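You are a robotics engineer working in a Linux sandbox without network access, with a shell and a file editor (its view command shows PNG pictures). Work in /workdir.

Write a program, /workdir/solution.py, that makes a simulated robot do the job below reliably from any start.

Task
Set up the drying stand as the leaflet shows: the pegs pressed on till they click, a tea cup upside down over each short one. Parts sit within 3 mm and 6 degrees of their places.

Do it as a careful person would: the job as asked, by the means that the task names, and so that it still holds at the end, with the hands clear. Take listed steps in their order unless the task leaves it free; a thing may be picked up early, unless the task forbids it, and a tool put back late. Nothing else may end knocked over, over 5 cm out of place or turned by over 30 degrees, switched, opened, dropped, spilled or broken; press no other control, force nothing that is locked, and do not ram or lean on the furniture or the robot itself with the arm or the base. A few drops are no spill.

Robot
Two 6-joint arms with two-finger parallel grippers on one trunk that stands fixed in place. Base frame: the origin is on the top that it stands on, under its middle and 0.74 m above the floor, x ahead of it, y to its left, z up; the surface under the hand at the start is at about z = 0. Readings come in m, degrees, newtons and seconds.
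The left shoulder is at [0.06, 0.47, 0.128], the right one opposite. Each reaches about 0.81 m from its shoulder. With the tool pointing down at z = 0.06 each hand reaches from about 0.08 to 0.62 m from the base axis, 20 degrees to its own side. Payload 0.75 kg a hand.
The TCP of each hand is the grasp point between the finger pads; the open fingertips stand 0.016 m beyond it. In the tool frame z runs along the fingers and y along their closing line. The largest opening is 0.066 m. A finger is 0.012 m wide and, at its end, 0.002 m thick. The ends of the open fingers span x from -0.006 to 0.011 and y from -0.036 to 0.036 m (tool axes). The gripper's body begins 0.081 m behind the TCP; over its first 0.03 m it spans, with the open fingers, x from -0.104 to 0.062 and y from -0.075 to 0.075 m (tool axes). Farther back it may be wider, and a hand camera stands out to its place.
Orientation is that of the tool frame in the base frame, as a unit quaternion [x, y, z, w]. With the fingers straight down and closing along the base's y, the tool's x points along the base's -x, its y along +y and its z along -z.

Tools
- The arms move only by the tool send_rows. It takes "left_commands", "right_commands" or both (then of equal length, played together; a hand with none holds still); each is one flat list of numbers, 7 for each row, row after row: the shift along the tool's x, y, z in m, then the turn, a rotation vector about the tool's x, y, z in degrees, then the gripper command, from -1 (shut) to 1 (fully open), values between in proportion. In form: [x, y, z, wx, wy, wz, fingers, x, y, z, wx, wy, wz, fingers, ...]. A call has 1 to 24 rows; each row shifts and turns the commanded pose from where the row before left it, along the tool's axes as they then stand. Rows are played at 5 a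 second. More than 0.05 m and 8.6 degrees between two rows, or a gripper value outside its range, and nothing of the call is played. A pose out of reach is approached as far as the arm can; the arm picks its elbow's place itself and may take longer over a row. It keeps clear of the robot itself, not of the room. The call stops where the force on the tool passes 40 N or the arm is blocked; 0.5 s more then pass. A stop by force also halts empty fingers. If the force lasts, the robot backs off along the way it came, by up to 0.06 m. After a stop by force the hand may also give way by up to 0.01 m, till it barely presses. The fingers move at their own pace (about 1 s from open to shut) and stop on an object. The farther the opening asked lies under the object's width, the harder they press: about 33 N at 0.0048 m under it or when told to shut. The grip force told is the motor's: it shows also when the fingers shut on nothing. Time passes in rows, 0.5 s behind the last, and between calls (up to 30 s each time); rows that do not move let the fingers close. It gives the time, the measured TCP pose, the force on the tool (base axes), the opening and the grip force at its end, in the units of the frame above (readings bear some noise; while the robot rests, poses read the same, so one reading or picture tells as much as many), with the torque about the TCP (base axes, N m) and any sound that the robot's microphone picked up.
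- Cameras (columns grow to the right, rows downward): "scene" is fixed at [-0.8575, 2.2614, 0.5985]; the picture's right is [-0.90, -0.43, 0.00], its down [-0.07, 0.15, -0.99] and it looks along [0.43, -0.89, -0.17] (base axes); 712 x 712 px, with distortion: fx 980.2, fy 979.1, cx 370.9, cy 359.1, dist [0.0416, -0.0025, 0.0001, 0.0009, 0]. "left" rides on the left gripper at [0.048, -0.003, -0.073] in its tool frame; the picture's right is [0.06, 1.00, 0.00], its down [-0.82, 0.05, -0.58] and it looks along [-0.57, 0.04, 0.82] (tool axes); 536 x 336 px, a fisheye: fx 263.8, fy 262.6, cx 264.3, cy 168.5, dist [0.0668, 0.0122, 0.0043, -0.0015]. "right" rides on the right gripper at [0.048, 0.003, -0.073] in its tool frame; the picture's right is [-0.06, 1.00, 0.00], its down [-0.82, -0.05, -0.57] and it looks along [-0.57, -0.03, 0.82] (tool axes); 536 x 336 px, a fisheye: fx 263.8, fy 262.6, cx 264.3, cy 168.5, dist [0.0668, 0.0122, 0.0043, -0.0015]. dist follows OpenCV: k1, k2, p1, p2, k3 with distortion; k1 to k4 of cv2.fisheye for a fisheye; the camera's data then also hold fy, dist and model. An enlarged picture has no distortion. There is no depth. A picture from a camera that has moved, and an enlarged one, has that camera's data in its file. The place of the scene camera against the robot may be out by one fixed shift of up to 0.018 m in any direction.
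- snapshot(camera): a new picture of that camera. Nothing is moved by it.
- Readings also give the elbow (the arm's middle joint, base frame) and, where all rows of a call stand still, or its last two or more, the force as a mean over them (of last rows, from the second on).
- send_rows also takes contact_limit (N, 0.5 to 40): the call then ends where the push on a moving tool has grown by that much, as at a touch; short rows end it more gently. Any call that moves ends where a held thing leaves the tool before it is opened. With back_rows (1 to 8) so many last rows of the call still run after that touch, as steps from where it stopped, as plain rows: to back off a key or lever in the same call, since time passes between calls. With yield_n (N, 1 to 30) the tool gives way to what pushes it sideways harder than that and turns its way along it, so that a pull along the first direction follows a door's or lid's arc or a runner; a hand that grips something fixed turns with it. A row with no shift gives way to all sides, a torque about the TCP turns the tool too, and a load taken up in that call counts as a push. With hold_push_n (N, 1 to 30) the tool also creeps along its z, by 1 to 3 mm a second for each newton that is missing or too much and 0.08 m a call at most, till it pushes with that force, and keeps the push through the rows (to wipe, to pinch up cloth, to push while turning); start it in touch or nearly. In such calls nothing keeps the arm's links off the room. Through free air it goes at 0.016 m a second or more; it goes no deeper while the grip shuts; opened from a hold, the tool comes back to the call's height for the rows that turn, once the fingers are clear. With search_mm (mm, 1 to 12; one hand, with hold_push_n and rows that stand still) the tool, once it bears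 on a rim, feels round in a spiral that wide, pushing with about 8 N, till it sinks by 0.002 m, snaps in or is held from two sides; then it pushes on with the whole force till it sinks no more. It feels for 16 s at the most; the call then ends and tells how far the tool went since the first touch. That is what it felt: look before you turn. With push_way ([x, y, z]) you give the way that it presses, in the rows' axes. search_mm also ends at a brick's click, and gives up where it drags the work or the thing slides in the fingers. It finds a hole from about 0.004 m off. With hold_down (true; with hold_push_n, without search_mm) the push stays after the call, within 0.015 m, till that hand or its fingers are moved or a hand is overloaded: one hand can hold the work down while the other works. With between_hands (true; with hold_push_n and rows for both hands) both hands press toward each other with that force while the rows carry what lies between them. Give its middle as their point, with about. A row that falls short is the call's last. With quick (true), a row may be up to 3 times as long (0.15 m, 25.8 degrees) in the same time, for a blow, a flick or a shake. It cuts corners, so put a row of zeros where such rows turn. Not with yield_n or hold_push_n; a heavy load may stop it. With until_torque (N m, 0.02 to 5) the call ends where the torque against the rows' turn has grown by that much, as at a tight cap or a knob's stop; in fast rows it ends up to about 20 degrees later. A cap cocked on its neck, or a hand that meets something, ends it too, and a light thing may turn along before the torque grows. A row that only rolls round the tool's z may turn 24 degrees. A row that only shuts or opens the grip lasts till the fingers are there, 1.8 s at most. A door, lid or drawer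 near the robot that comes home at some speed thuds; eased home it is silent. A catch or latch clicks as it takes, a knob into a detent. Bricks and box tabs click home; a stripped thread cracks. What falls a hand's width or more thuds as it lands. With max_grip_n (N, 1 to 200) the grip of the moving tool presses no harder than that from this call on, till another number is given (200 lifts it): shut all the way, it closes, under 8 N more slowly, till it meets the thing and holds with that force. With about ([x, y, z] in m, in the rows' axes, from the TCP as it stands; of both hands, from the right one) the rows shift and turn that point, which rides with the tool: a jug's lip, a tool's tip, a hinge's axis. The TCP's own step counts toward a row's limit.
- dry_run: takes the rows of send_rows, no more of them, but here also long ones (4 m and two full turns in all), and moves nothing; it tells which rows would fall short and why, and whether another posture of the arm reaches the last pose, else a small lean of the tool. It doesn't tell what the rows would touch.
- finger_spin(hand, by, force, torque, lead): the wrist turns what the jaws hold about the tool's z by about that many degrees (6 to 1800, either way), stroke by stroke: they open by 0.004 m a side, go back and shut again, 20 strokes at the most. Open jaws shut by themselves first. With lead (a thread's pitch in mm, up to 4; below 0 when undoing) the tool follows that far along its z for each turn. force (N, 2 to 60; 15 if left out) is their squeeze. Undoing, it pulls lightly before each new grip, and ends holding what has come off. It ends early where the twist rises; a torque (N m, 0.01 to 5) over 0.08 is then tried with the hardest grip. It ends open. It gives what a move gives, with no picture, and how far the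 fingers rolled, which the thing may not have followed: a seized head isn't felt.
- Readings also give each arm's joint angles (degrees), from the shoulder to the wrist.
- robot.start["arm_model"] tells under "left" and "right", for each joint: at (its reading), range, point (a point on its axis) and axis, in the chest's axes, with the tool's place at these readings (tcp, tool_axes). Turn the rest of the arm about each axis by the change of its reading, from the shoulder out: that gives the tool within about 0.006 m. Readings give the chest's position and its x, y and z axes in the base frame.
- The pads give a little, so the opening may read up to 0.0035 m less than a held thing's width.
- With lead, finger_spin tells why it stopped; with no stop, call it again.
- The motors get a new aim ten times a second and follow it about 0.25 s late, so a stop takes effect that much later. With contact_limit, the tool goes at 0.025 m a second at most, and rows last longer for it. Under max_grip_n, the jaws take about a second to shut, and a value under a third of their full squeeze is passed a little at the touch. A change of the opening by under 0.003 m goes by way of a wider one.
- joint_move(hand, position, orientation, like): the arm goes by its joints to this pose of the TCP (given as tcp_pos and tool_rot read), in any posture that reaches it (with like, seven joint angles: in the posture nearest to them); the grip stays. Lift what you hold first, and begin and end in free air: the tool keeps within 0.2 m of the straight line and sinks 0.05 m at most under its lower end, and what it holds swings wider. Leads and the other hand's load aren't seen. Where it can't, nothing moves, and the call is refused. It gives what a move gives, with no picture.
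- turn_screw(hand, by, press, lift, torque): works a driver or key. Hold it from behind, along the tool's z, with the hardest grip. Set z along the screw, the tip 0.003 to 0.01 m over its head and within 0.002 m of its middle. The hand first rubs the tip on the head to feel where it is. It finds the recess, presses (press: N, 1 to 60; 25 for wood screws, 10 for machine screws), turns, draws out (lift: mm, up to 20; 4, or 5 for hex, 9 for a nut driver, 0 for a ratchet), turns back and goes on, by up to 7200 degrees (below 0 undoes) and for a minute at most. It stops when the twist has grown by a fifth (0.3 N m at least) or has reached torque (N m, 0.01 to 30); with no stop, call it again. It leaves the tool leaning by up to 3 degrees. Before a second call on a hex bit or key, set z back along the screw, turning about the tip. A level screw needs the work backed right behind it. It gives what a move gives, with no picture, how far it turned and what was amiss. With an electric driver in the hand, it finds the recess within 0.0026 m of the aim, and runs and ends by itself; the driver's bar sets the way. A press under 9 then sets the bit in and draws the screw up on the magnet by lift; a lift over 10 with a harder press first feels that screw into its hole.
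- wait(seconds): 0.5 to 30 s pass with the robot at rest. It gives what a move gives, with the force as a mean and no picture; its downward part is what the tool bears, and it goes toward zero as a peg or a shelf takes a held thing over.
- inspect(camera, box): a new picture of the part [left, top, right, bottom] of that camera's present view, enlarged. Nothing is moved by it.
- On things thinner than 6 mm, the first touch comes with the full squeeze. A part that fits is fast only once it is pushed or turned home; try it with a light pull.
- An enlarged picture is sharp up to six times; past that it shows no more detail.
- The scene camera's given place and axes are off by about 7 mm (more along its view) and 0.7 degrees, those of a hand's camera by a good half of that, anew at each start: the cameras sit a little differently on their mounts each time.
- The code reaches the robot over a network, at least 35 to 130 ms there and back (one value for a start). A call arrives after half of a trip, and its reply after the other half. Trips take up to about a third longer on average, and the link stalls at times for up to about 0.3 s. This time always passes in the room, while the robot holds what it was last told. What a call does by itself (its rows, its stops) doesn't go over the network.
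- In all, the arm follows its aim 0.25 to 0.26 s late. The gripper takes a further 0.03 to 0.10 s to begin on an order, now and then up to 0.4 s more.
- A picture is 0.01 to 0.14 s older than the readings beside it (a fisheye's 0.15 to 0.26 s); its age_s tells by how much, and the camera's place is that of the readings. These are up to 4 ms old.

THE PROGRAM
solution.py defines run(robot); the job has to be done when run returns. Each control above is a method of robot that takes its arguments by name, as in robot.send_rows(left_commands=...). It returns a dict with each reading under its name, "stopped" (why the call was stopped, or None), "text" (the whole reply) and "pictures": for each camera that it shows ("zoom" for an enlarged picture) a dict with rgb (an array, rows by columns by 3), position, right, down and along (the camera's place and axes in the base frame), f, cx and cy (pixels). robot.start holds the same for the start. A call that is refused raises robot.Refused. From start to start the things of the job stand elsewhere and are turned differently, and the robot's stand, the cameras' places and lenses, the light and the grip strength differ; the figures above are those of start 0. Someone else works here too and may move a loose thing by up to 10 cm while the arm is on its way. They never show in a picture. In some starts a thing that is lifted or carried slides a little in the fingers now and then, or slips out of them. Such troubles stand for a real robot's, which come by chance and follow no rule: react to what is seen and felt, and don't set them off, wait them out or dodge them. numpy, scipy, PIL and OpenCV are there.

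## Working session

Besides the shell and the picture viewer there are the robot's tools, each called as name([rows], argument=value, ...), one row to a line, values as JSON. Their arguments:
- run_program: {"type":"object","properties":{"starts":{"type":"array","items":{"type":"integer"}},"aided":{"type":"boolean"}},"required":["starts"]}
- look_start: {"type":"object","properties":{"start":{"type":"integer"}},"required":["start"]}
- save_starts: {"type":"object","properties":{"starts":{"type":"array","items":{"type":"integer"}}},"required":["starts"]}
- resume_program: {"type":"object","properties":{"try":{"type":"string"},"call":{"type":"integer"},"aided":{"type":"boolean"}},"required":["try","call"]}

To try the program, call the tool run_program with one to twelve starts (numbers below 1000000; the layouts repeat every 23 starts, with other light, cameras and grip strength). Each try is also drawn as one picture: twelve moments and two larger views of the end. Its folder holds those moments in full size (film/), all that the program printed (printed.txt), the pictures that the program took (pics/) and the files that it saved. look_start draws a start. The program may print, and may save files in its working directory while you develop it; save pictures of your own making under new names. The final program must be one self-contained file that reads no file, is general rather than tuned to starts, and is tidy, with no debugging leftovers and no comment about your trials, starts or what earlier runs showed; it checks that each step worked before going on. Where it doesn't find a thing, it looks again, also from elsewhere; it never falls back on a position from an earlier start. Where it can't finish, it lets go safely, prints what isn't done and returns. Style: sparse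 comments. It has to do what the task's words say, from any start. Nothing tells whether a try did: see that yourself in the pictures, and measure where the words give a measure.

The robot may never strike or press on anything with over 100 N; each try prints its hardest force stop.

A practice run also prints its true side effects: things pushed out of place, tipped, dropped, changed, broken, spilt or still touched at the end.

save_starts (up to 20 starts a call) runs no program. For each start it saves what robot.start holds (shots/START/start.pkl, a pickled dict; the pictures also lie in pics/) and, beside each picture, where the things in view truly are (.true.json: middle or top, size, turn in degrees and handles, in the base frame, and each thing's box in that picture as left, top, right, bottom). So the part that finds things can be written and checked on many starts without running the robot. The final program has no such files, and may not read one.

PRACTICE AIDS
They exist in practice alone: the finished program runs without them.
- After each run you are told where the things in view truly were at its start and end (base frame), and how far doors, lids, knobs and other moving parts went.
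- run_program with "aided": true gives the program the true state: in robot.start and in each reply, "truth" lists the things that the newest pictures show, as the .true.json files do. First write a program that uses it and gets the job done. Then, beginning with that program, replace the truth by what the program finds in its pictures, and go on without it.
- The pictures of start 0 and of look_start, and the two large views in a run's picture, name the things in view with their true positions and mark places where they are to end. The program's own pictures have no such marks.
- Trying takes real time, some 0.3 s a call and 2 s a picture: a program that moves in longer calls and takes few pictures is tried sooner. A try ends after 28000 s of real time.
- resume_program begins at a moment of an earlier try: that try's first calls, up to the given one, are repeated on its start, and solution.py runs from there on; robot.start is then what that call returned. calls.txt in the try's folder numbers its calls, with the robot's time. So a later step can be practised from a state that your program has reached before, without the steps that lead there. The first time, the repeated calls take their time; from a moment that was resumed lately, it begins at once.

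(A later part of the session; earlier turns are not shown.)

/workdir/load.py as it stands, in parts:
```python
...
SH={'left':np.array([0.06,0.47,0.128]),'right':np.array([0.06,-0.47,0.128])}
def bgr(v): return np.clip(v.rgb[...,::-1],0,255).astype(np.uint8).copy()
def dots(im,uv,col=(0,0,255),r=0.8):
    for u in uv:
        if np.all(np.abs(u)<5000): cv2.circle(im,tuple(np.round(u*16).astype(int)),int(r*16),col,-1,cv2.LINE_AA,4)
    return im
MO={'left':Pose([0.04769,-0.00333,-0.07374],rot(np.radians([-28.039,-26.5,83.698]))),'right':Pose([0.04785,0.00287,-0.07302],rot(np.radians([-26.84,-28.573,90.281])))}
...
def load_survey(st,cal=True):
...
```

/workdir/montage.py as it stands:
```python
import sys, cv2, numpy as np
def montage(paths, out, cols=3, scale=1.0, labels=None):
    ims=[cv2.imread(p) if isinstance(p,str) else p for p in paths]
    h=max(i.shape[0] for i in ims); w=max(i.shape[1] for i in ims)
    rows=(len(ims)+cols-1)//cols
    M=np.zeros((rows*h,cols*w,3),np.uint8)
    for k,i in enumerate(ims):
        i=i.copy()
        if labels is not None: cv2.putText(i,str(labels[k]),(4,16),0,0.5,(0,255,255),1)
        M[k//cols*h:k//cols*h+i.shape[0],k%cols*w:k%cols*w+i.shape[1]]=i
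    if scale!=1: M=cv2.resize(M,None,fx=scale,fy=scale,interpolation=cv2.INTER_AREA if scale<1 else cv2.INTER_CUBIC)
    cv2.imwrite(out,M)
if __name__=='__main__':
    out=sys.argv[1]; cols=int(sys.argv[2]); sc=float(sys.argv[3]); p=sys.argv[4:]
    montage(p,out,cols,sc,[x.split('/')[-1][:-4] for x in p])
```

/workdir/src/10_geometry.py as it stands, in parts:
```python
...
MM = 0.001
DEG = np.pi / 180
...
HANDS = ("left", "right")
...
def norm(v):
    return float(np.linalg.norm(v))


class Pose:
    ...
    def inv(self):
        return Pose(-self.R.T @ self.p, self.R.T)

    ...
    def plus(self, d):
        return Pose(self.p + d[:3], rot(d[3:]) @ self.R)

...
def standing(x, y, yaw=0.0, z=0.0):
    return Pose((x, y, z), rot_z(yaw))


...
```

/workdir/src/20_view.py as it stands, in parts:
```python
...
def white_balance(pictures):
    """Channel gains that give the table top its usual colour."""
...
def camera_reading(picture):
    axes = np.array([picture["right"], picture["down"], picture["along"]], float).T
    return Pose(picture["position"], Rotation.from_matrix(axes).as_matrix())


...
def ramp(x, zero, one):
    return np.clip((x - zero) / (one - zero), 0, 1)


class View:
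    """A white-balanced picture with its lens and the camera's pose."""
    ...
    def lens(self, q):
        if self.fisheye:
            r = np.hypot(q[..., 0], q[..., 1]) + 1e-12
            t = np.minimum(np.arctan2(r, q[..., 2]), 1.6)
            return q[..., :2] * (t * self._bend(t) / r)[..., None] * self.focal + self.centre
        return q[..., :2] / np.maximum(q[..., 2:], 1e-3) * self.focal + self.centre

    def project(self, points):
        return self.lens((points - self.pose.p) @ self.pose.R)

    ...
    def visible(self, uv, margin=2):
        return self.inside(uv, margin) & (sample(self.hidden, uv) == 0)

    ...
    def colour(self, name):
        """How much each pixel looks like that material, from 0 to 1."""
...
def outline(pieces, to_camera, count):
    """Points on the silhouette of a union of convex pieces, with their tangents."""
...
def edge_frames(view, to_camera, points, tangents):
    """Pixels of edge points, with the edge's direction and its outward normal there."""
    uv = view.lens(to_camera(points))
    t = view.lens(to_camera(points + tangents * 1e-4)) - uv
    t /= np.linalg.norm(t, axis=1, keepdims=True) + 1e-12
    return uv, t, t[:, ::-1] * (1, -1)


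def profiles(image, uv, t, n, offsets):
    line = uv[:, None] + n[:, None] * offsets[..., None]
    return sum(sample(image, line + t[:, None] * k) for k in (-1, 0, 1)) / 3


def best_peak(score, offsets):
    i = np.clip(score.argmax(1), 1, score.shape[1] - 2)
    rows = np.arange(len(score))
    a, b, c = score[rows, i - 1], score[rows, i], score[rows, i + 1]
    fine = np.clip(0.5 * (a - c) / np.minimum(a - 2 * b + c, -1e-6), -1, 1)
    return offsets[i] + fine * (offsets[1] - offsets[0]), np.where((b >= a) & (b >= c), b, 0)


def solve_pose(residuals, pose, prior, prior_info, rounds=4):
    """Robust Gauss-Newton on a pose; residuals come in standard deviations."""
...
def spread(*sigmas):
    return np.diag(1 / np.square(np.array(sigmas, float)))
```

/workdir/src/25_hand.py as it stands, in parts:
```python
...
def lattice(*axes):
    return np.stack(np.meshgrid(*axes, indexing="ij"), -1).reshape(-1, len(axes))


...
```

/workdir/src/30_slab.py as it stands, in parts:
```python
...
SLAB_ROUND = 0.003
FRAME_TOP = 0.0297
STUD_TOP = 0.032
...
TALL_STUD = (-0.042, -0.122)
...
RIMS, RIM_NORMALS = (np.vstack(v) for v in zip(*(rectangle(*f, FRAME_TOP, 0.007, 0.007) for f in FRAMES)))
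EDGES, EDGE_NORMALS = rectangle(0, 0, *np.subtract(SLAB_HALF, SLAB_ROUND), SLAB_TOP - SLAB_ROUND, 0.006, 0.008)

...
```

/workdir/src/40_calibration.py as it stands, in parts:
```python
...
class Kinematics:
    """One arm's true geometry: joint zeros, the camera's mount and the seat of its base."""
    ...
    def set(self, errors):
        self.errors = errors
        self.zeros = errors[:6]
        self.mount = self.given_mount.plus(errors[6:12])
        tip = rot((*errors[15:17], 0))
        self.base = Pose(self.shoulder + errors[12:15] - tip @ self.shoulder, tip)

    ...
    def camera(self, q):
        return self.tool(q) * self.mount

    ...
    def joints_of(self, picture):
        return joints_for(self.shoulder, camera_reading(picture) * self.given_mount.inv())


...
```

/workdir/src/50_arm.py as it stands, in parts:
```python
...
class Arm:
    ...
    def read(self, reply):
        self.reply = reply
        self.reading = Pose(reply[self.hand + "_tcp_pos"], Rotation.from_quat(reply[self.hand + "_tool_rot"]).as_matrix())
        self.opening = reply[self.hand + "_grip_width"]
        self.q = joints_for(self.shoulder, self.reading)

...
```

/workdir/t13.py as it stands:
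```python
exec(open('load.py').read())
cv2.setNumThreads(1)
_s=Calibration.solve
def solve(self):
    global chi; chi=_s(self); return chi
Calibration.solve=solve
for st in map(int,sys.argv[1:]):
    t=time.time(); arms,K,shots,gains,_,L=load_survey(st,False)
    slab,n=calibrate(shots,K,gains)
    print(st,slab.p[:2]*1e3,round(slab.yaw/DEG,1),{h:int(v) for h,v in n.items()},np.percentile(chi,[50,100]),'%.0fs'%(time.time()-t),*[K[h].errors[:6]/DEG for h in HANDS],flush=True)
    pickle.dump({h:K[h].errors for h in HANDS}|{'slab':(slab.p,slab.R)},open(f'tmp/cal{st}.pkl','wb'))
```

View /workdir/tmp/a.png

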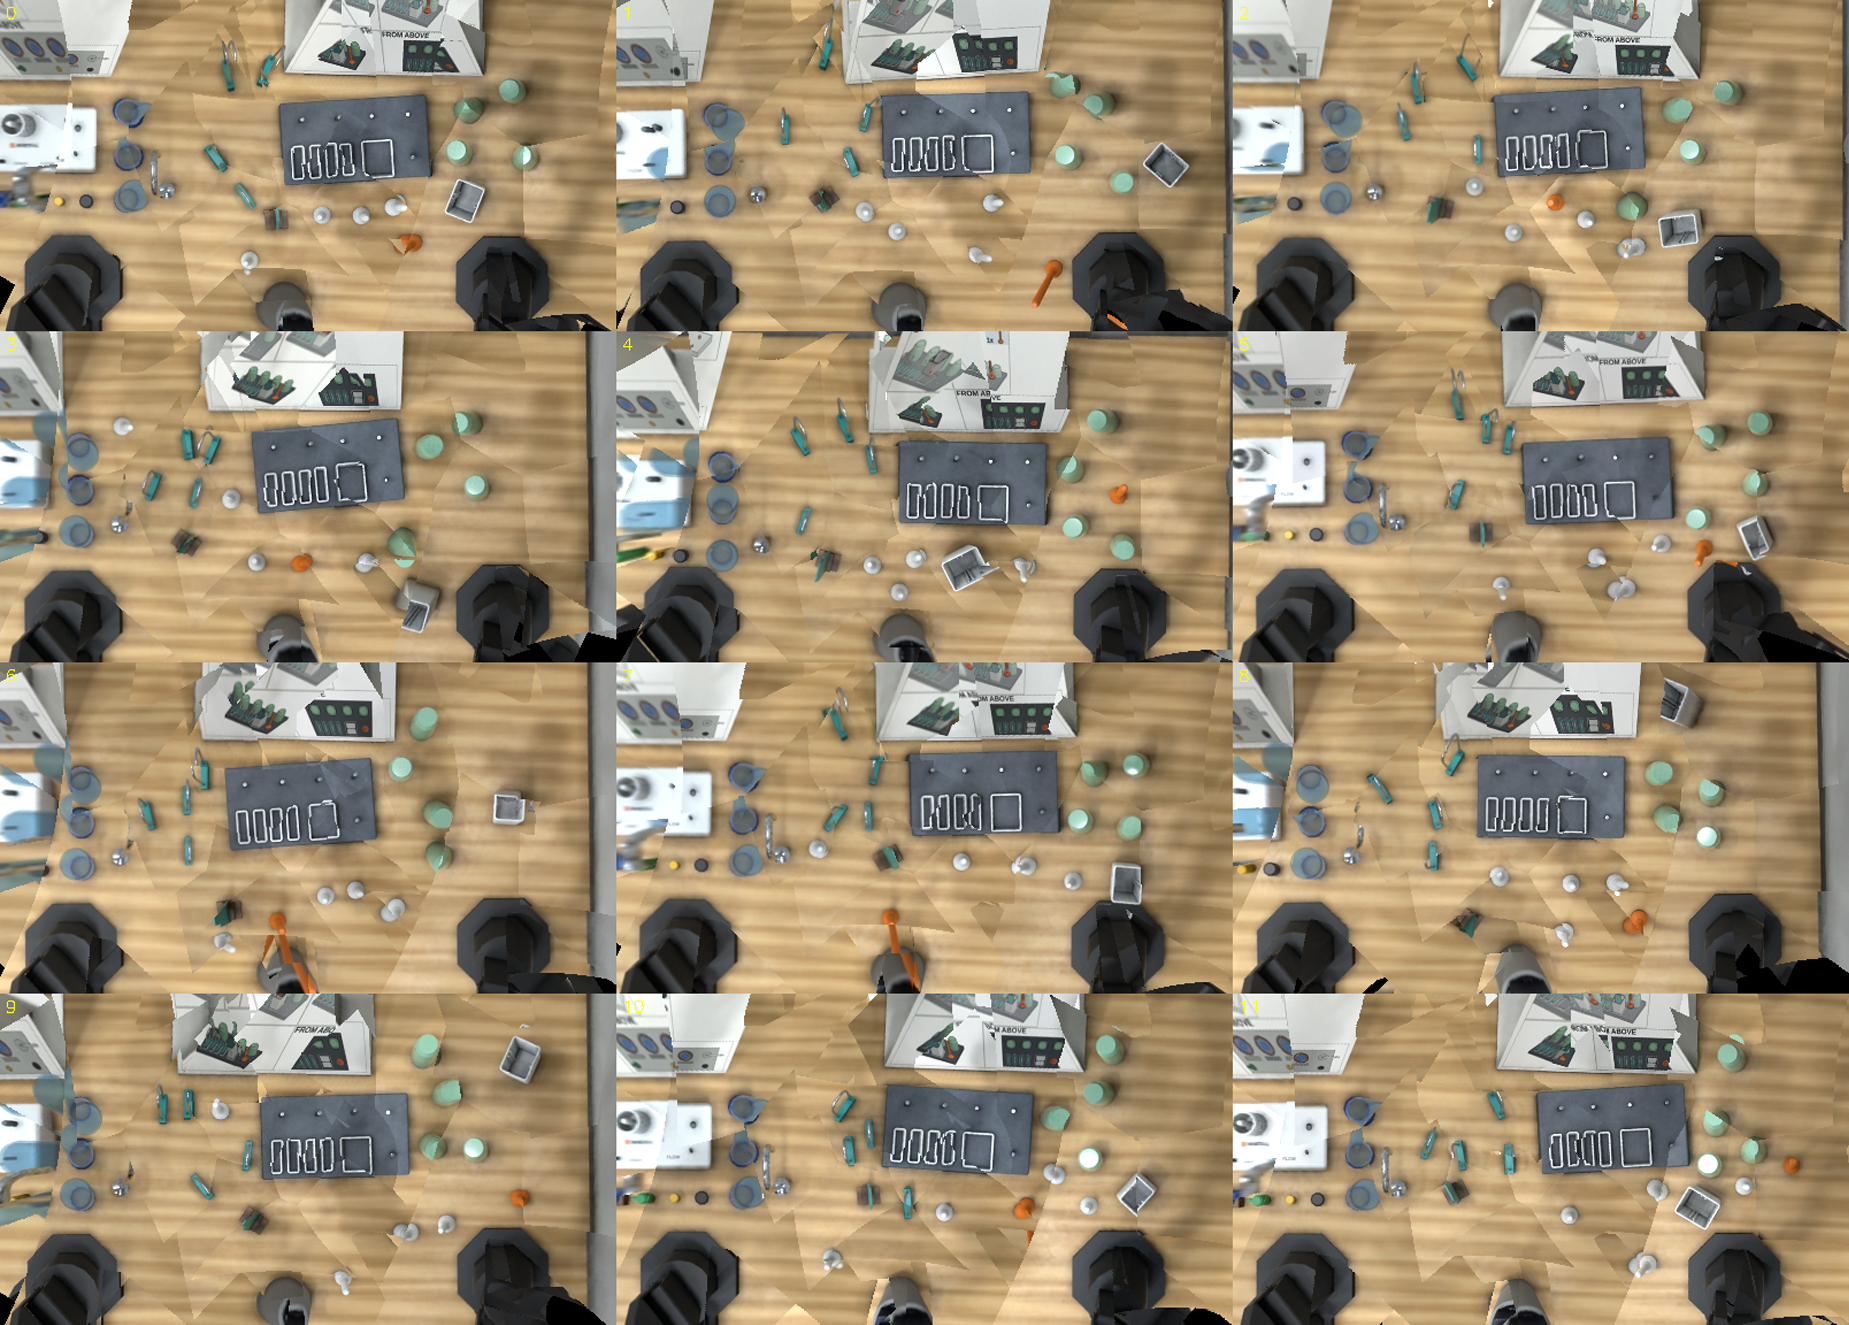

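View /workdir/tmp/b.png

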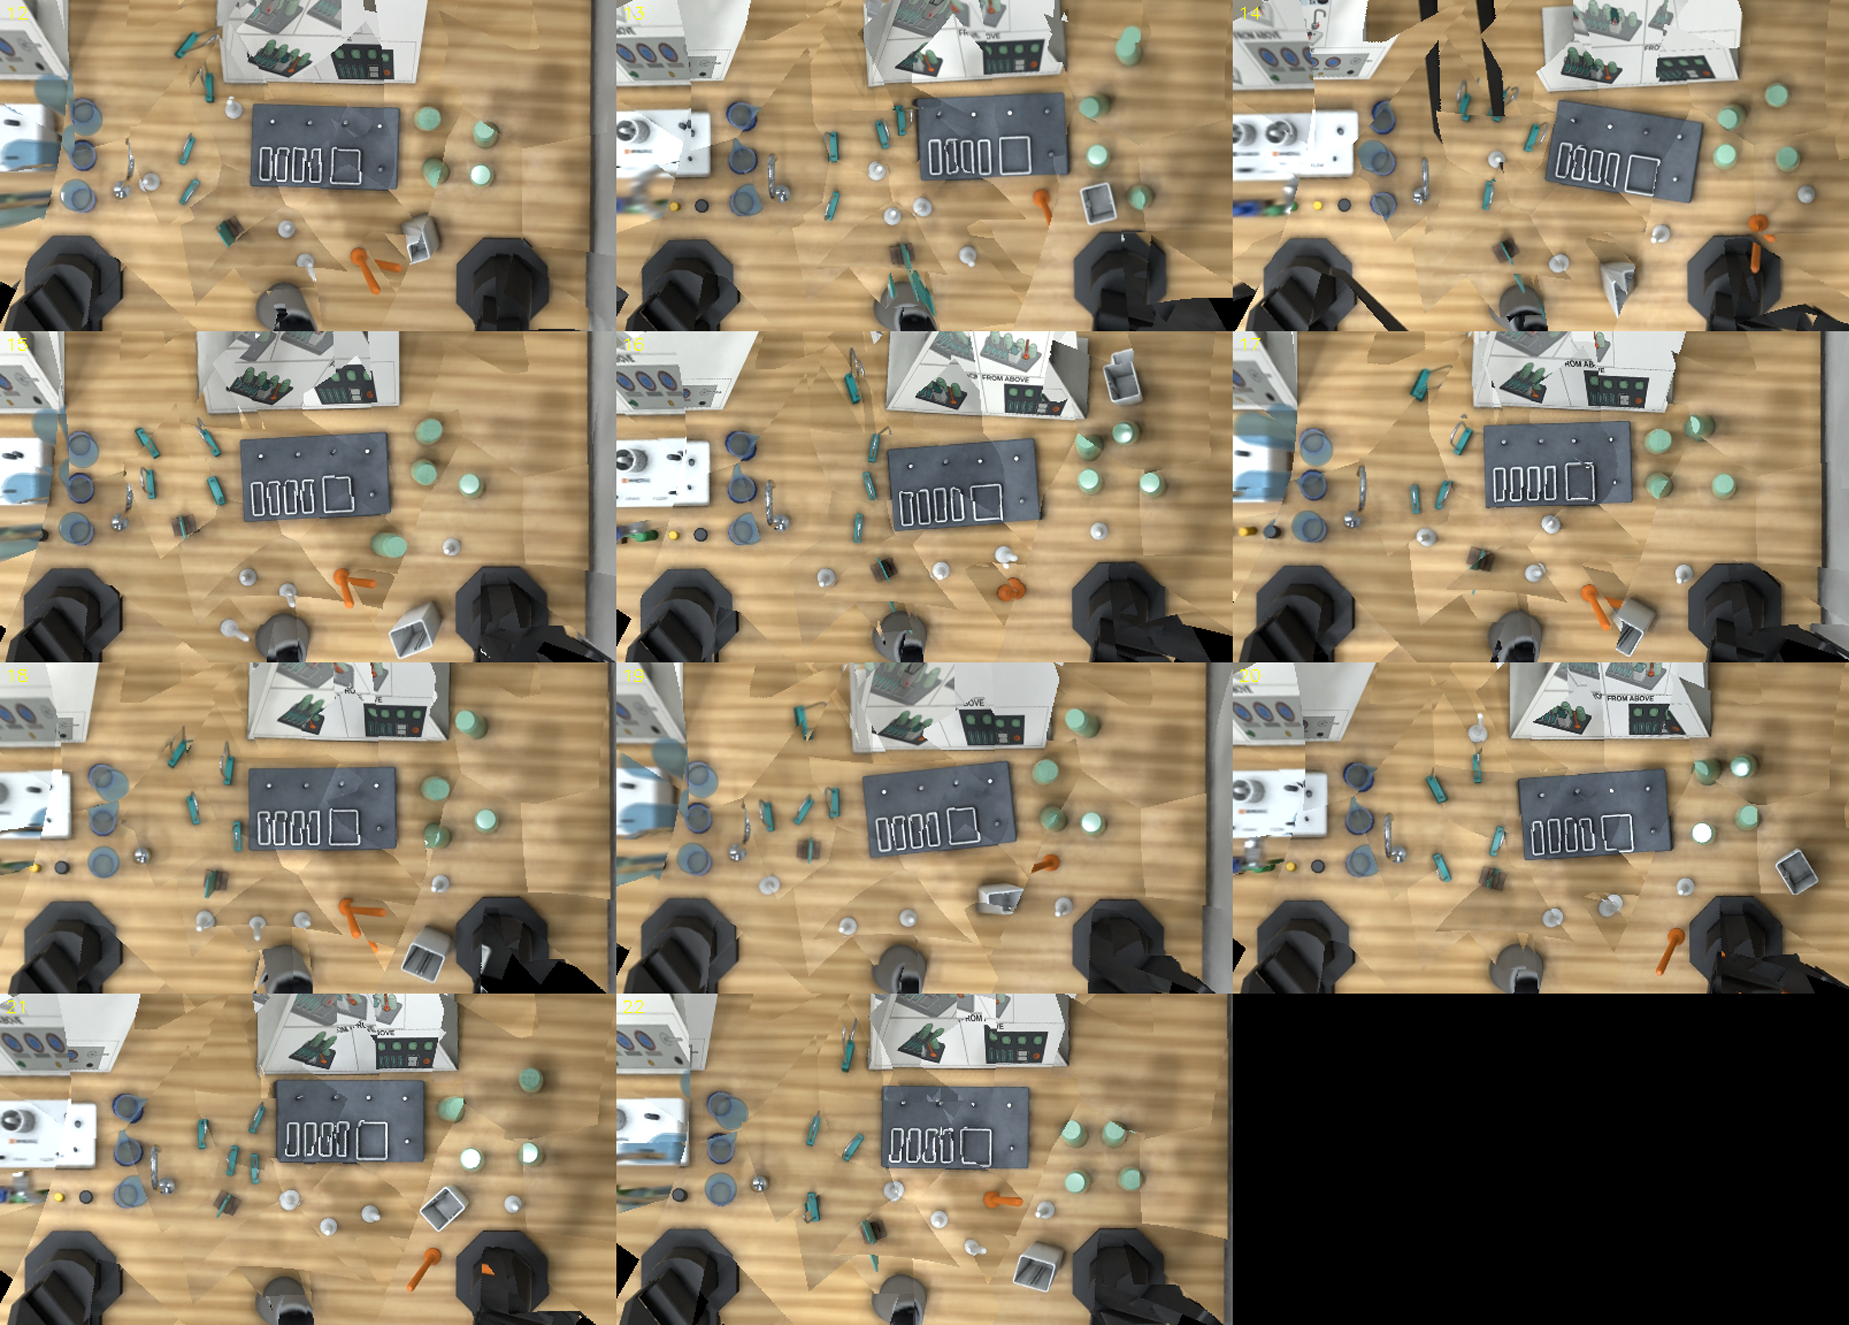

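```bash
cd /workdir; cat > src/45_parts.py <<'E'
# ------------------------------------------------------------------ the parts

def turned(*profile):
    """A convex body of revolution from (radius, height) pairs in mm."""
    a = np.linspace(0, 2 * np.pi, 48, endpoint=False)
    return np.vstack([np.c_[r * np.cos(a), r * np.sin(a), np.full(len(a), z)] for r, z in profile]) * MM


def block(a, b, low, high, corner, bevel):
    """A box with rounded upright corners and bevelled edges, from half sizes and heights in mm."""
    angle = np.linspace(0, np.pi / 2, 5)
    rings = [(low, bevel), (low + 0.3 * bevel, 0.3 * bevel), (low + bevel, 0),
             (high - bevel, 0), (high - 0.3 * bevel, 0.3 * bevel), (high, bevel)]
    return np.array([(sx * (a - corner + (corner - less) * np.cos(t)), sy * (b - corner + (corner - less) * np.sin(t)), z)
                     for z, less in rings for sx in (1, -1) for sy in (1, -1) for t in angle]) * MM


def plate(thickness, *profile):
    """An upright plate from (half width, height) pairs in mm."""
    return np.array([(sx * a, sy * thickness / 2, z) for a, z in profile for sx in (1, -1) for sy in (1, -1)]) * MM


def peg_pieces(height):
    return [turned((19.5, 0), (19.5, 2), (11, 11)), turned((10, 11), (7, 17)), turned((7, 11), (7, height - 4), (4, height))]


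def part_marks(view, pieces, material, pose, reach):
    """Where a part's outline shows in a picture: model points, pixels, normals, and how many were in sight."""
    to_camera = view.pose.inv() * pose
    points, tangents = outline(pieces, to_camera, 140)
    uv, t, n = edge_frames(view, to_camera, points, tangents)
    seen = view.visible(uv, 3)
    if seen.sum() < 4:
        return np.zeros((0, 3)), np.zeros((0, 2)), np.zeros((0, 2)), 0
    points, uv, t, n = points[seen], uv[seen], t[seen], n[seen]
    reach = max(1.5, reach * view.focal[0] / norm(to_camera(points.mean(0))))
    offsets = np.arange(-reach - 0.5, reach + 0.6, 0.5)[None]
    likeness = view.colour(material)
    step = np.linalg.norm(profiles(view.rgb, uv, t, n, offsets + 0.8) - profiles(view.rgb, uv, t, n, offsets - 0.8), axis=2)
    inner, outer = (profiles(likeness, uv, t, n, offsets + k) for k in (-2, 2.5))
    gate = ramp(inner - outer, 0.1, 0.6)
    shift, height = best_peak(step * gate * (1 - 0.3 * (offsets / reach) ** 2), offsets[0])
    at = uv + n * shift[:, None]
    good = (height > 5) & view.visible(at, 3)
    return points[good], at[good], n[good], len(points)


def fit_part(views, pieces, material, prior, prior_info, reaches=(4 * MM, 2 * MM, MM)):
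    """A part's pose from its outlines, their information on it, and per view the marks that fit and those in sight."""
    pose, info, tally = prior, np.zeros((6, 6)), np.zeros((len(views), 2))
    for reach in reaches:
        marks = [part_marks(view, pieces, material, pose, reach) for view in views]
        if sum(len(m[0]) for m in marks) < 8:
            return prior, np.zeros((6, 6)), np.array([(0, m[3]) for m in marks]).reshape(-1, 2)
        sigmas = [max(0.5, max(reach / 4, 0.3 * MM) * view.focal[0] / norm(view.pose.p - pose.p)) for view in views]

        def misfit(p):
            return np.concatenate([((view.project(p(points)) - at) * n).sum(1) / sigma
                                   for view, (points, at, n, _), sigma in zip(views, marks, sigmas)])
        pose, info, r = solve_pose(misfit, pose, prior, prior_info, 3)
        each = np.split(np.abs(r) < 2, np.cumsum([len(m[0]) for m in marks])[:-1])
        tally = np.array([(e.sum(), m[3]) for e, m in zip(each, marks)])
    return pose, info, tally


ON_TABLE = spread(0.02, 0.02, 0.3 * MM, 0.1 * DEG, 0.1 * DEG, 0.5)


E
cat > t15.py <<'E'
exec(open('load.py').read())
from scipy.optimize import minimize
cal=pickle.load(open('tmp/cal.pkl','rb'))[1]
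L=pickle.load(open('runs/007_start1/log.pkl','rb'))
K={h:Kinematics(SH[h],MO[h]) for h in HANDS}
for h in HANDS: K[h].set(cal[h])
gains={h:white_balance([e['pics'][h] for e in L if h in e['pics']]) for h in HANDS}
def zoom(i):
    h=L[i]['cam']; v=View(L[i]['pics']['zoom'],gains[h],None); f=L[i-1]['pics'][h]
    v.pose=K[h].camera(K[h].joints_of(f))*camera_reading(f).inv()*camera_reading(L[i]['pics']['zoom']); return v
peg=lambda p:[turned((p[0],0),(p[0],p[1]),(p[2],p[3])),turned((p[4],p[3]),(p[5],p[6])),turned((p[5],p[3]),(p[5],p[7]-p[8]),(p[9],p[7]))]
S={'holder':((136,139,142,145,148),'white',standing(0.308,-0.579,48*DEG),lambda p:[block(p[0],p[1],0,p[2],p[3],p[4])],[35,28,70,4,1]),
'cup':((151,154),'green',standing(0.332,-0.367),lambda p:[turned((p[0],0),(p[1],p[2]),(p[3],p[4]),(p[5],p[6]))],[27,26,20,23,50,18.5,60]),
'peg':((157,160),'white',standing(0.237,-0.203),peg,[19.5,2,11,11,10,7,17,48,4,4]),
'tall':((163,166),'orange',standing(0.081,-0.325),peg,[19.5,2,11,11,10,7,17,110,4,4]),
'divider':((181,184,187,191),'teal',standing(0.25,0.166,36*DEG,0.006),lambda p:[plate(p[0],(p[1]-p[2],0),(p[1],p[2]),(p[1],p[3])),plate(p[0],(p[4],p[3]-2),(p[4],p[5]-p[6]),(p[4]-0.3*p[6],p[5]-.3*p[6]),(p[4]-p[6],p[5]))],[3,24.5,4,66,18,88,4]),
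'hoop':((194,197,200),'teal',standing(0.331,0.108,20*DEG),lambda p:[block(p[0],p[1],0,p[2],p[3],p[4])],[32,8,12,1.5,1.2])}
def draw(v,pieces,pose,mat):
    im=np.clip(bgr(v)*1.5,0,255).astype(np.uint8); tc=v.pose.inv()*pose
    dots(im,v.lens(tc(outline(pieces,tc,200)[0])),(0,0,255),1); dots(im,part_marks(v,pieces,mat,pose,1*MM)[1],(0,255,255),1); return im
if __name__=='__main__':
  ims=[]
  for name,(idx,mat,pose,f,p) in S.items():
    V=[zoom(i) for i in idx]; pose,info,tally=fit_part(V,f(p),mat,pose,ON_TABLE,(8*MM,4*MM,2*MM,MM)); print(name,pose.p*1e3,pose.yaw/DEG,tally.tolist())
    ims+=[draw(v,f(p),pose,mat) for v in V[:3 if name in('divider','hoop') else 2]]
  montage(ims,'tmp/a.png',5,0.72)
E
time python t15.py
```

```text
holder [ 318.77 -576.04    2.05] 49.107191417998976 [[117, 140], [89, 140], [92, 140], [89, 140], [124, 140]]
cup [ 338.92 -363.58    2.09] 27.071111002871955 [[81, 140], [80, 140]]
peg [ 240.45 -200.84    3.42] 0.31911020827571385 [[98, 148], [96, 149]]
tall [  87.   -325.89    1.95] -21.98051774363772 [[109, 146], [126, 146]]
divider [248.48 169.04   8.24] 36.3863760253813 [[99, 147], [89, 146], [92, 150], [76, 142]]
hoop [330.49 111.89   3.59] 20.991460161481676 [[117, 140], [114, 140], [110, 140]]
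real	0m5.223s
user	0m3.248s
sys	0m0.363s
```

View /workdir/tmp/a.png

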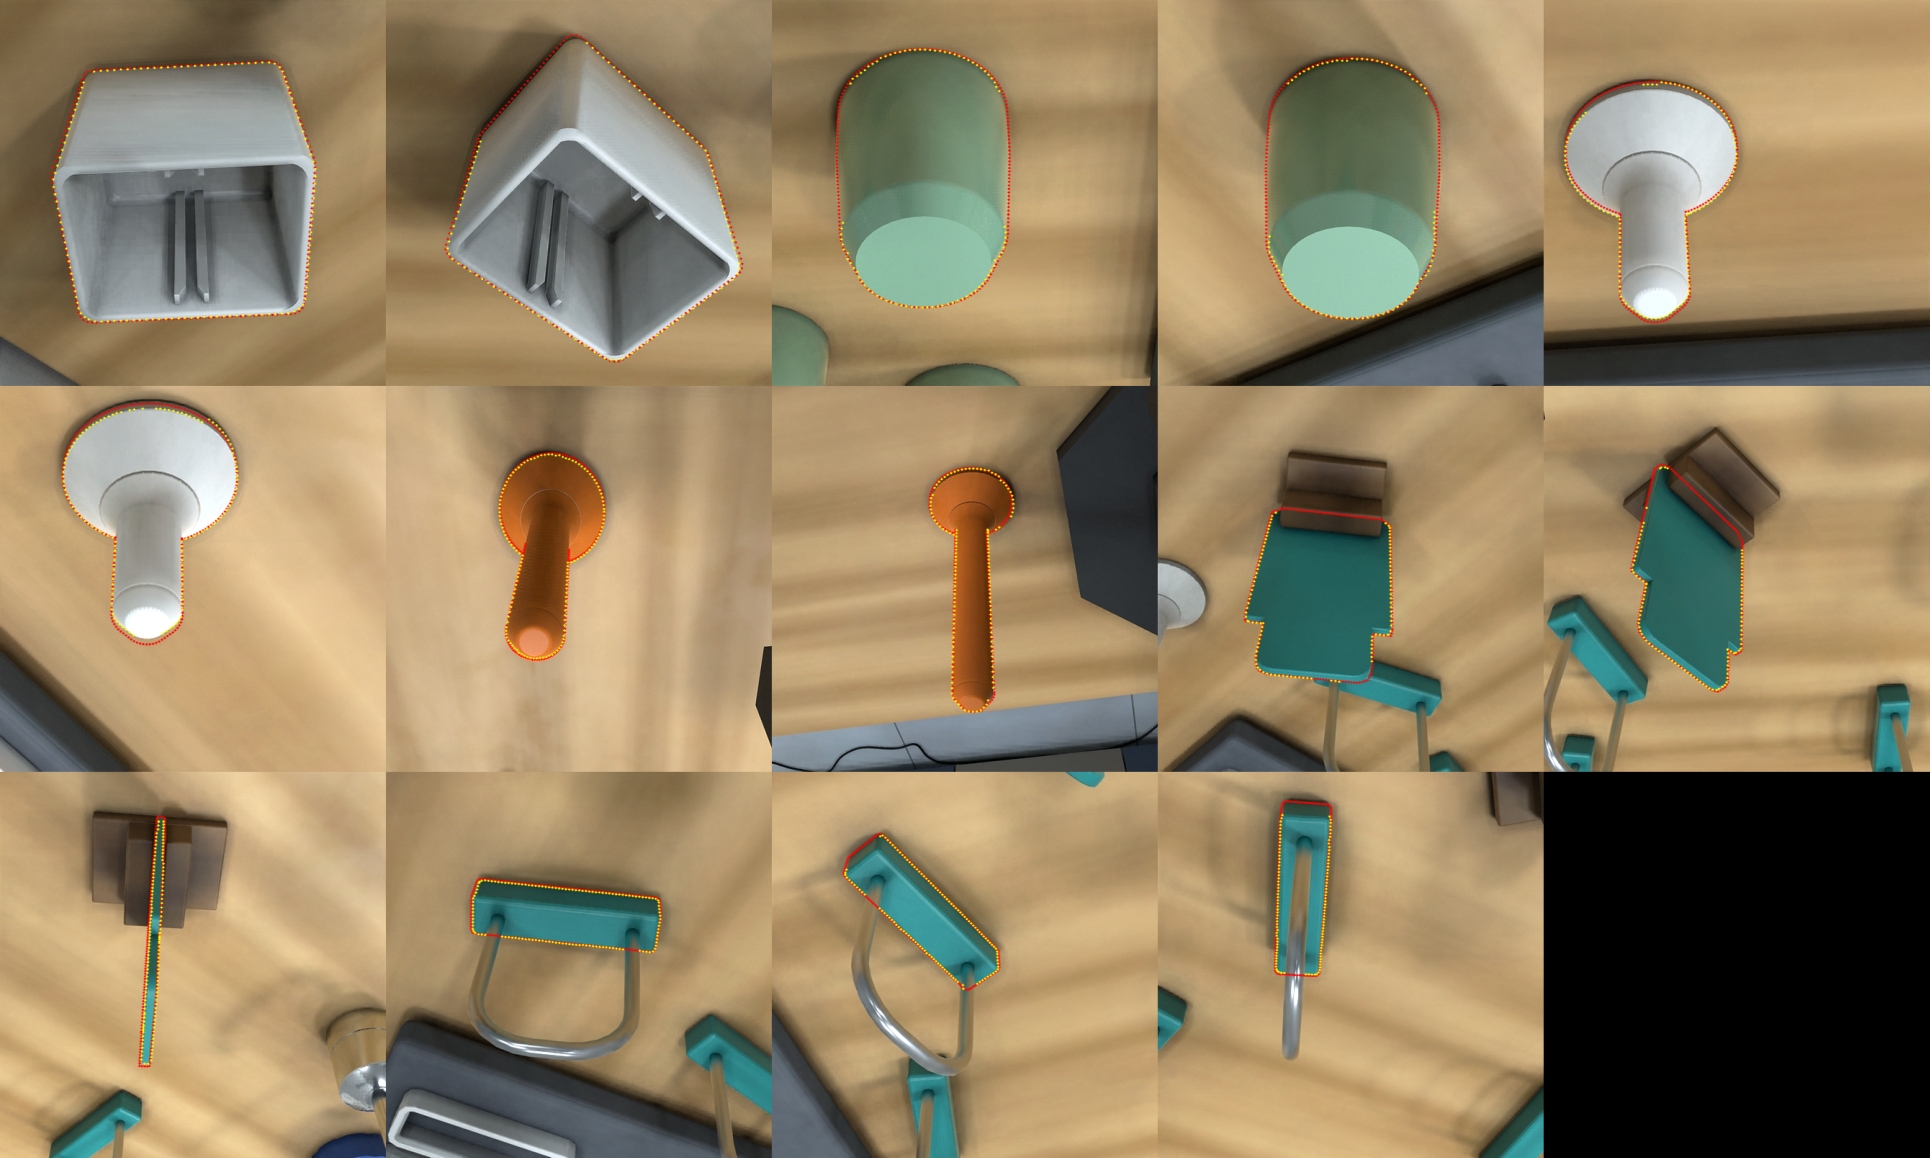

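```bash
cd /workdir; python - <<'E'
s=open('src/45_parts.py').read()
s=s.replace("""    reach = max(1.5, reach * view.focal[0] / norm(to_camera(points.mean(0))))
""","""    scale = view.focal[0] / norm(to_camera(points.mean(0)))
    reach = max(1.5, reach * scale)
""").replace("for k in (-2, 2.5))","for k in (-max(2, 1.2 * MM * scale), max(2.5, 0.8 * MM * scale)))")
s=s.replace("    inner, outer = (profiles(likeness, uv, t, n, offsets + k) for k","    inner, outer = (profiles(likeness, uv, t, n, offsets + k)\n                    for k")
open('src/45_parts.py','w').write(s)
E
cat > t16.py <<'E'
__name__='x'
exec(open('t15.py').read())
from scipy.optimize import least_squares
FREE=spread(0.02,0.02,0.02,0.02*DEG,0.02*DEG,0.5)
fixed={'holder':[2],'cup':[6,2],'peg':[7,2,3,4,6,1],'tall':[7,2,3,4,6,1],'divider':[5,2],'hoop':[]}
def sd(v,pieces,pose,at):
    tc=v.pose.inv()*pose; P,T=outline(pieces,tc,500); uv,t,n=edge_frames(v,tc,P,T)
    i=np.linalg.norm(at[:,None]-uv,axis=2).argmin(1); return ((at-uv[i])*n[i]).sum(1)*norm(tc.p)/v.focal[0]*1e3
for name,(idx,mat,pose,f,p) in S.items():
    V=[zoom(i) for i in idx]; p=np.array(p,float); free=[i for i in range(len(p)) if i not in fixed[name]]; p0=p.copy()
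    pose,info,tally=fit_part(V,f(p),mat,pose,FREE,(8*MM,4*MM,2*MM,MM))
    for rep in range(2):
        M=[part_marks(v,f(p),mat,pose,1*MM)[1] for v in V]
        def res(x):
            q=p.copy(); q[free]+=x[4+2*len(V):]; o=[]
            for k,(v,m) in enumerate(zip(V,M)):
                o.append(sd(v,f(q),pose.plus(np.r_[x[:3]*MM,0,0,x[3]*DEG]),m+x[4+2*k:6+2*k]*v.focal[0]/norm(v.pose.p-pose.p)*MM))
            return np.r_[np.concatenate(o),x[4:4+2*len(V)]*1.0,(q-p0)*0.1,x[3]*0.01]
        x=least_squares(res,np.zeros(4+2*len(V)+len(free)),loss='soft_l1',f_scale=0.1,diff_step=None,x_scale=1,max_nfev=10,jac=lambda x:np.array([res(x+d)-res(x-d) for d in np.eye(len(x))*0.05]).T/0.1).x
        p[free]+=x[4+2*len(V):]; pose=pose.plus(np.r_[x[:3]*MM,0,0,x[3]*DEG])
    print(name,pose.p*1e3,p,'shifts',x[4:4+2*len(V)],[len(m) for m in M])
ims=[]
for i in (170,173,176):
    v=zoom(i); im=np.clip(bgr(v)*2.,0,255).astype(np.uint8); slab=Pose(*cal['slab']); ims.append(im)
    for r,z in ((5,20),(5,30),(3,32)): dots(im,v.project(slab(turned((r,z))+(*TALL_STUD,0))),(0,0,255),1)
    print(v.pose.p, v.focal)
montage(ims,'tmp/a.png',3,1.1)
E
time python t16.py
```

```text
holder [ 317.96 -575.66    3.36] [35.09 28.03 70.    6.12  2.68] shifts [-0.61  0.21 -0.14 -0.29 -0.12  0.14 -0.21 -0.86 -0.32 -0.15] [140, 118, 108, 140, 140]
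cup [ 338.36 -363.93    2.83] [26.89 26.03 20.   22.25 51.66 18.08 60.  ] shifts [-0.06  0.04  0.01  0.1 ] [113, 95]
peg [ 240.28 -201.18    5.46] [19.09  2.   11.   11.   10.    6.97 17.   48.    6.97  2.38] shifts [-0.11  0.05 -0.14  0.38] [121, 127]
tall [  87.2  -325.84    1.89] [ 19.56   2.    11.    11.    10.     7.01  17.   110.     5.21   3.88] shifts [ 0.02 -0.74 -0.04  0.02] [140, 61]
divider [248.44 168.91   8.16] [ 2.9  24.18  4.   65.88 17.81 88.    4.88] shifts [-0.09 -0.2  -0.18 -0.43 -0.49  0.12 -0.39 -0.2 ] [104, 116, 150, 133]
hoop [330.65 111.98   3.72] [31.73  7.97 11.36  2.08  1.01] shifts [-0.08 -0.34 -0.01 -0.02 -0.14  0.21] [132, 119, 114]
[ 0.18 -0.24  0.22] [1717.7 1717.7]
[ 0.29 -0.4   0.22] [1717.7 1717.7]
[ 0.3  -0.24  0.16] [1638.3 1638.3]
real	1m11.139s
user	1m8.136s
sys	0m0.425s
```

View /workdir/tmp/a.png

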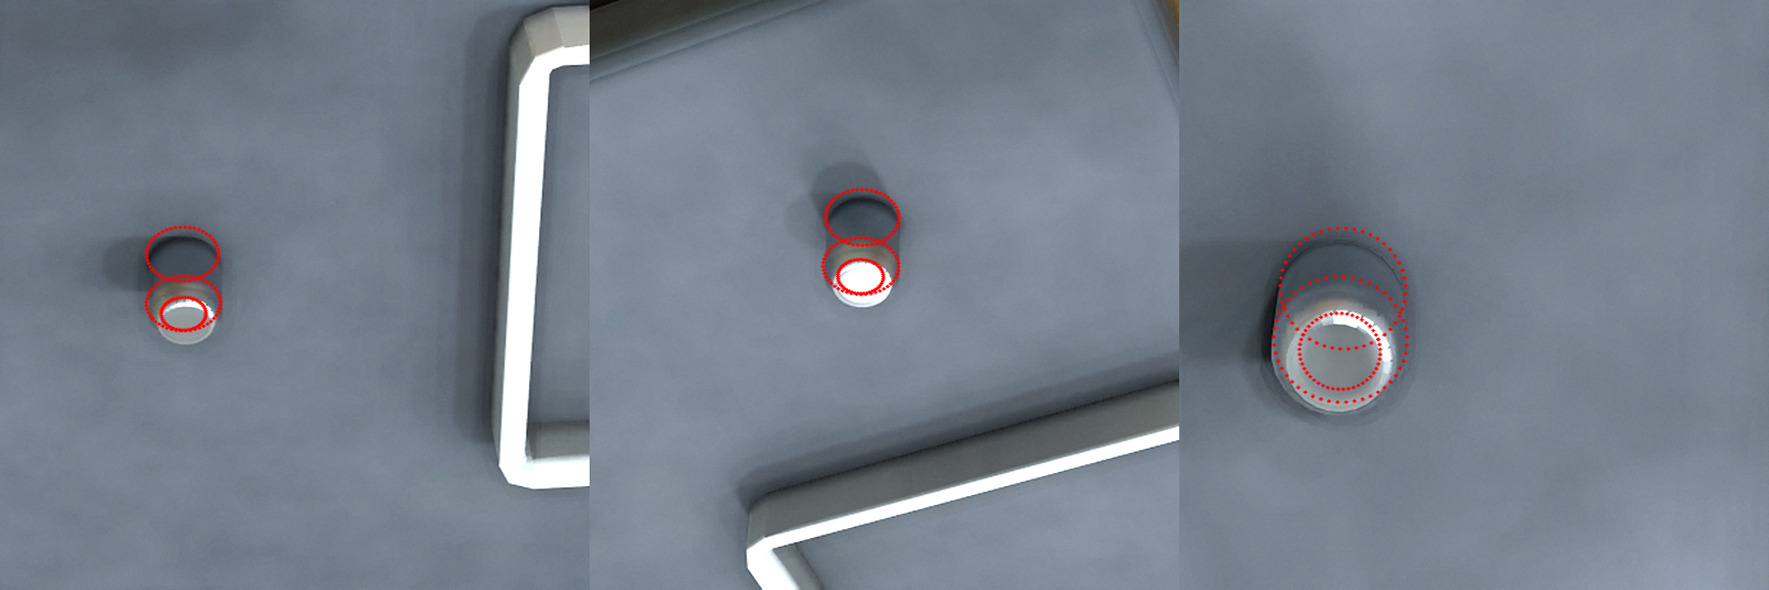

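```bash
cd /workdir; python - <<'E'
s=open('src/30_slab.py').read()
s=s.replace("FRAME_TOP = 0.0297","FRAME_TOP = 0.0277").replace("SLAB_TOP - SLAB_ROUND, 0.006","0.015, 0.006")
open('src/30_slab.py','w').write(s)
E
cat > t17.py <<'E'
__name__='x'
exec(open('t15.py').read())
ims=[]
hp=standing(0.33065,0.11198,21*DEG,0.003)
for i in (194,197,200):
    v=zoom(i); im=np.clip(bgr(v)*1.5,0,255).astype(np.uint8); ims.append(im)
    a=np.linspace(0,np.pi,20)
    P=np.vstack([np.c_[24*np.cos(a),0*a,55+17.5*np.sin(a)]]+[[(s*24,0,z) for z in range(15,56,10)] for s in (1,-1)])*MM
    dots(im,v.project(hp(P)),(0,0,255),1.5); dots(im,v.project(hp(np.array([(s*x,y,40) for s in (1,-1) for x,y in((21.5,0),(26.5,0),(24,2.5),(24,-2.5))])*MM)),(255,0,0),1.5)
dp=standing(0.24844,0.16891,36.4*DEG,0.0022)
for i in (181,184,187):
    v=zoom(i); im=np.clip(bgr(v)*1.5,0,255).astype(np.uint8); ims.append(im)
    dots(im,v.project(dp(lattice([-19,19],[-25,25],[0,4])*MM)),(0,0,255),2); dots(im,v.project(dp(lattice([-19,19],[-11,-2.5,2.5,11],[18])*MM)),(255,0,0),2)
montage(ims,'tmp/a.png',3,1.1)
E
python t17.py
```

```text
(no output)
```

View /workdir/tmp/a.png

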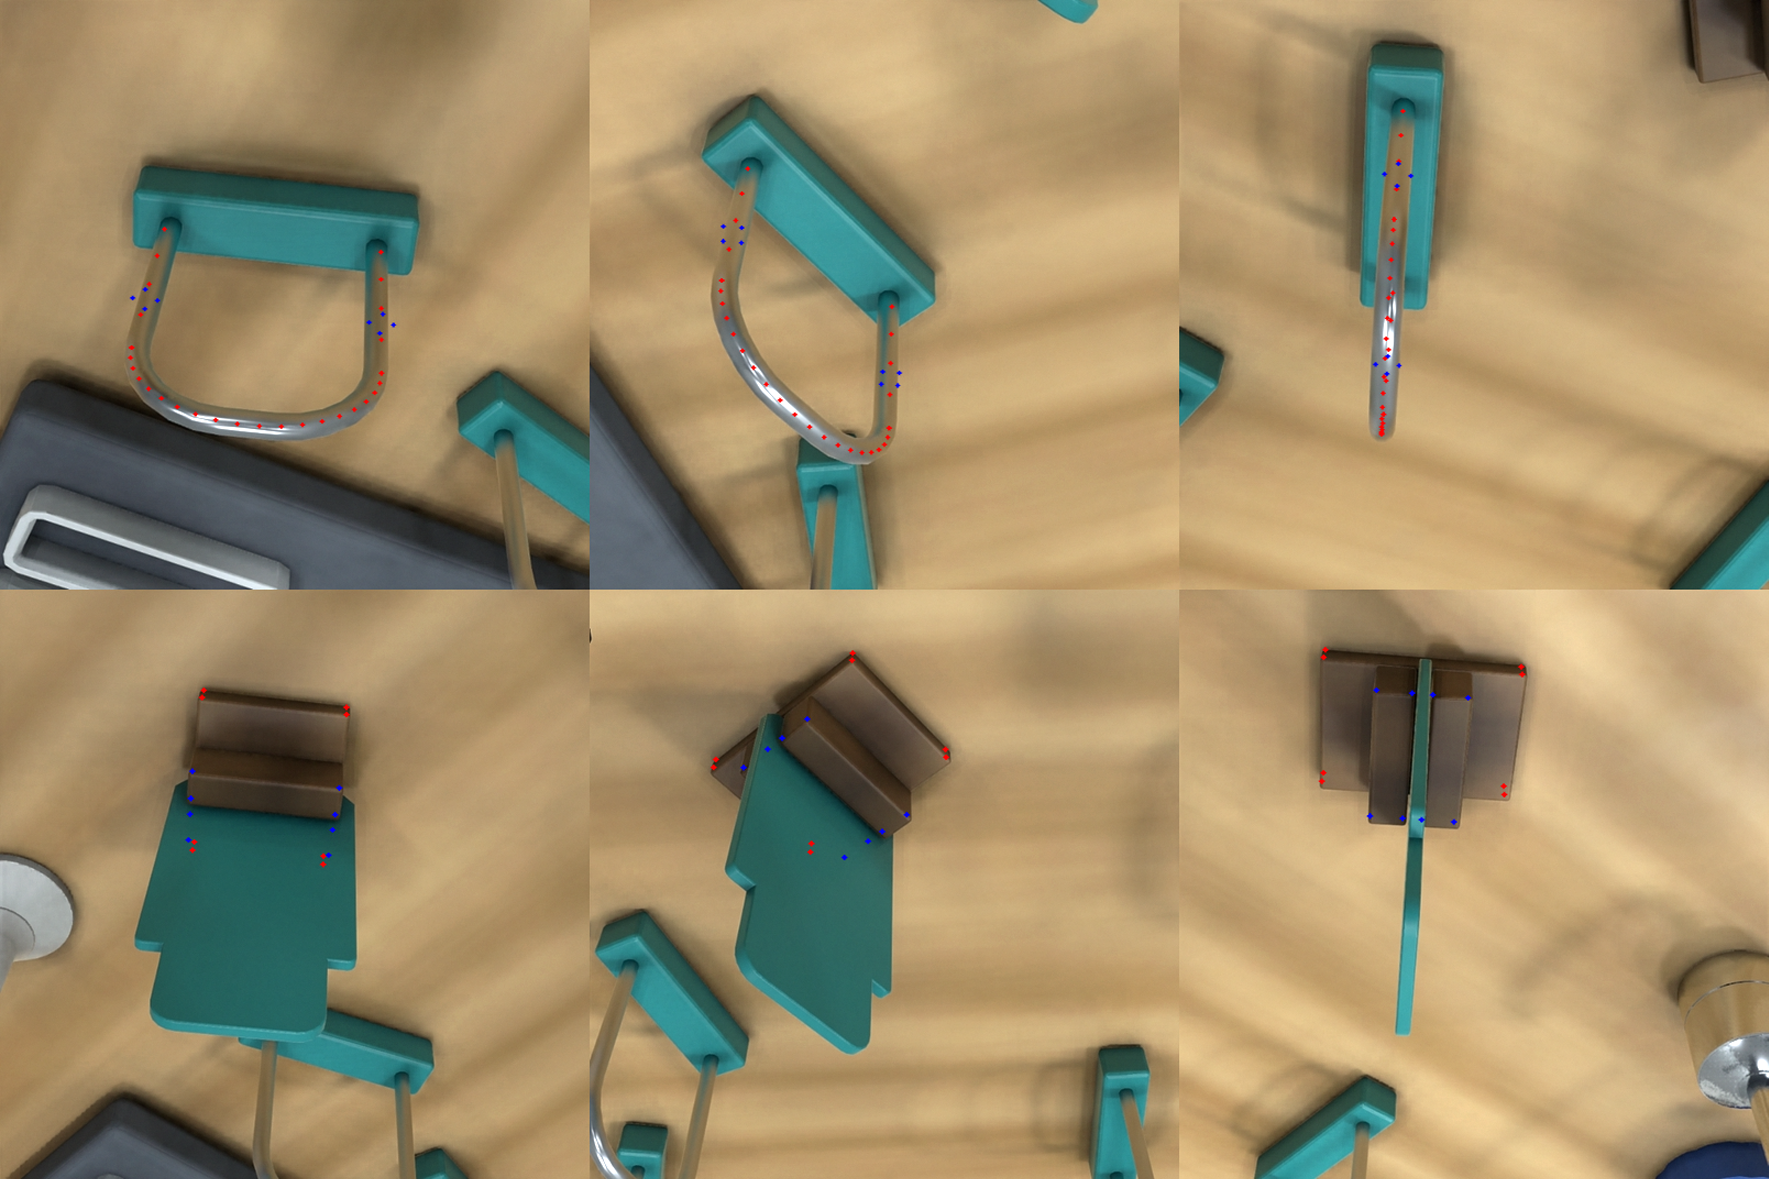

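```bash
cd /workdir; export OMP_NUM_THREADS=1 OPENBLAS_NUM_THREADS=1; python t13.py $(seq 0 2 22) > tmp/o1 2>&1 & python t13.py $(seq 1 2 22) > tmp/o2 2>&1; wait; grep '^14' tmp/o1; cat > t18.py <<'E'
exec(open('load.py').read())
arms,K,shots,gains,slab,L=load_survey(12)
ims=[np.clip(bgr(shots[i].view(gains))*1.3,0,255).astype(np.uint8) for i in (14,22,23,4,21,15,1,5,16,18,19,13)]
montage(ims,'tmp/a.png',3,1.15,(14,22,23,4,21,15,1,5,16,18,19,13))
E
python t18.py
```

```text
14 [ 352.04 -229.43] -9.2 {'left': 3, 'right': 10} [  9.31 801.51] 20s [ 0.67 -1.67  2.09 -3.12 -0.65  0.3 ] [ 0.7  -0.25 -0.15  0.54 -0.57 -4.75]
```

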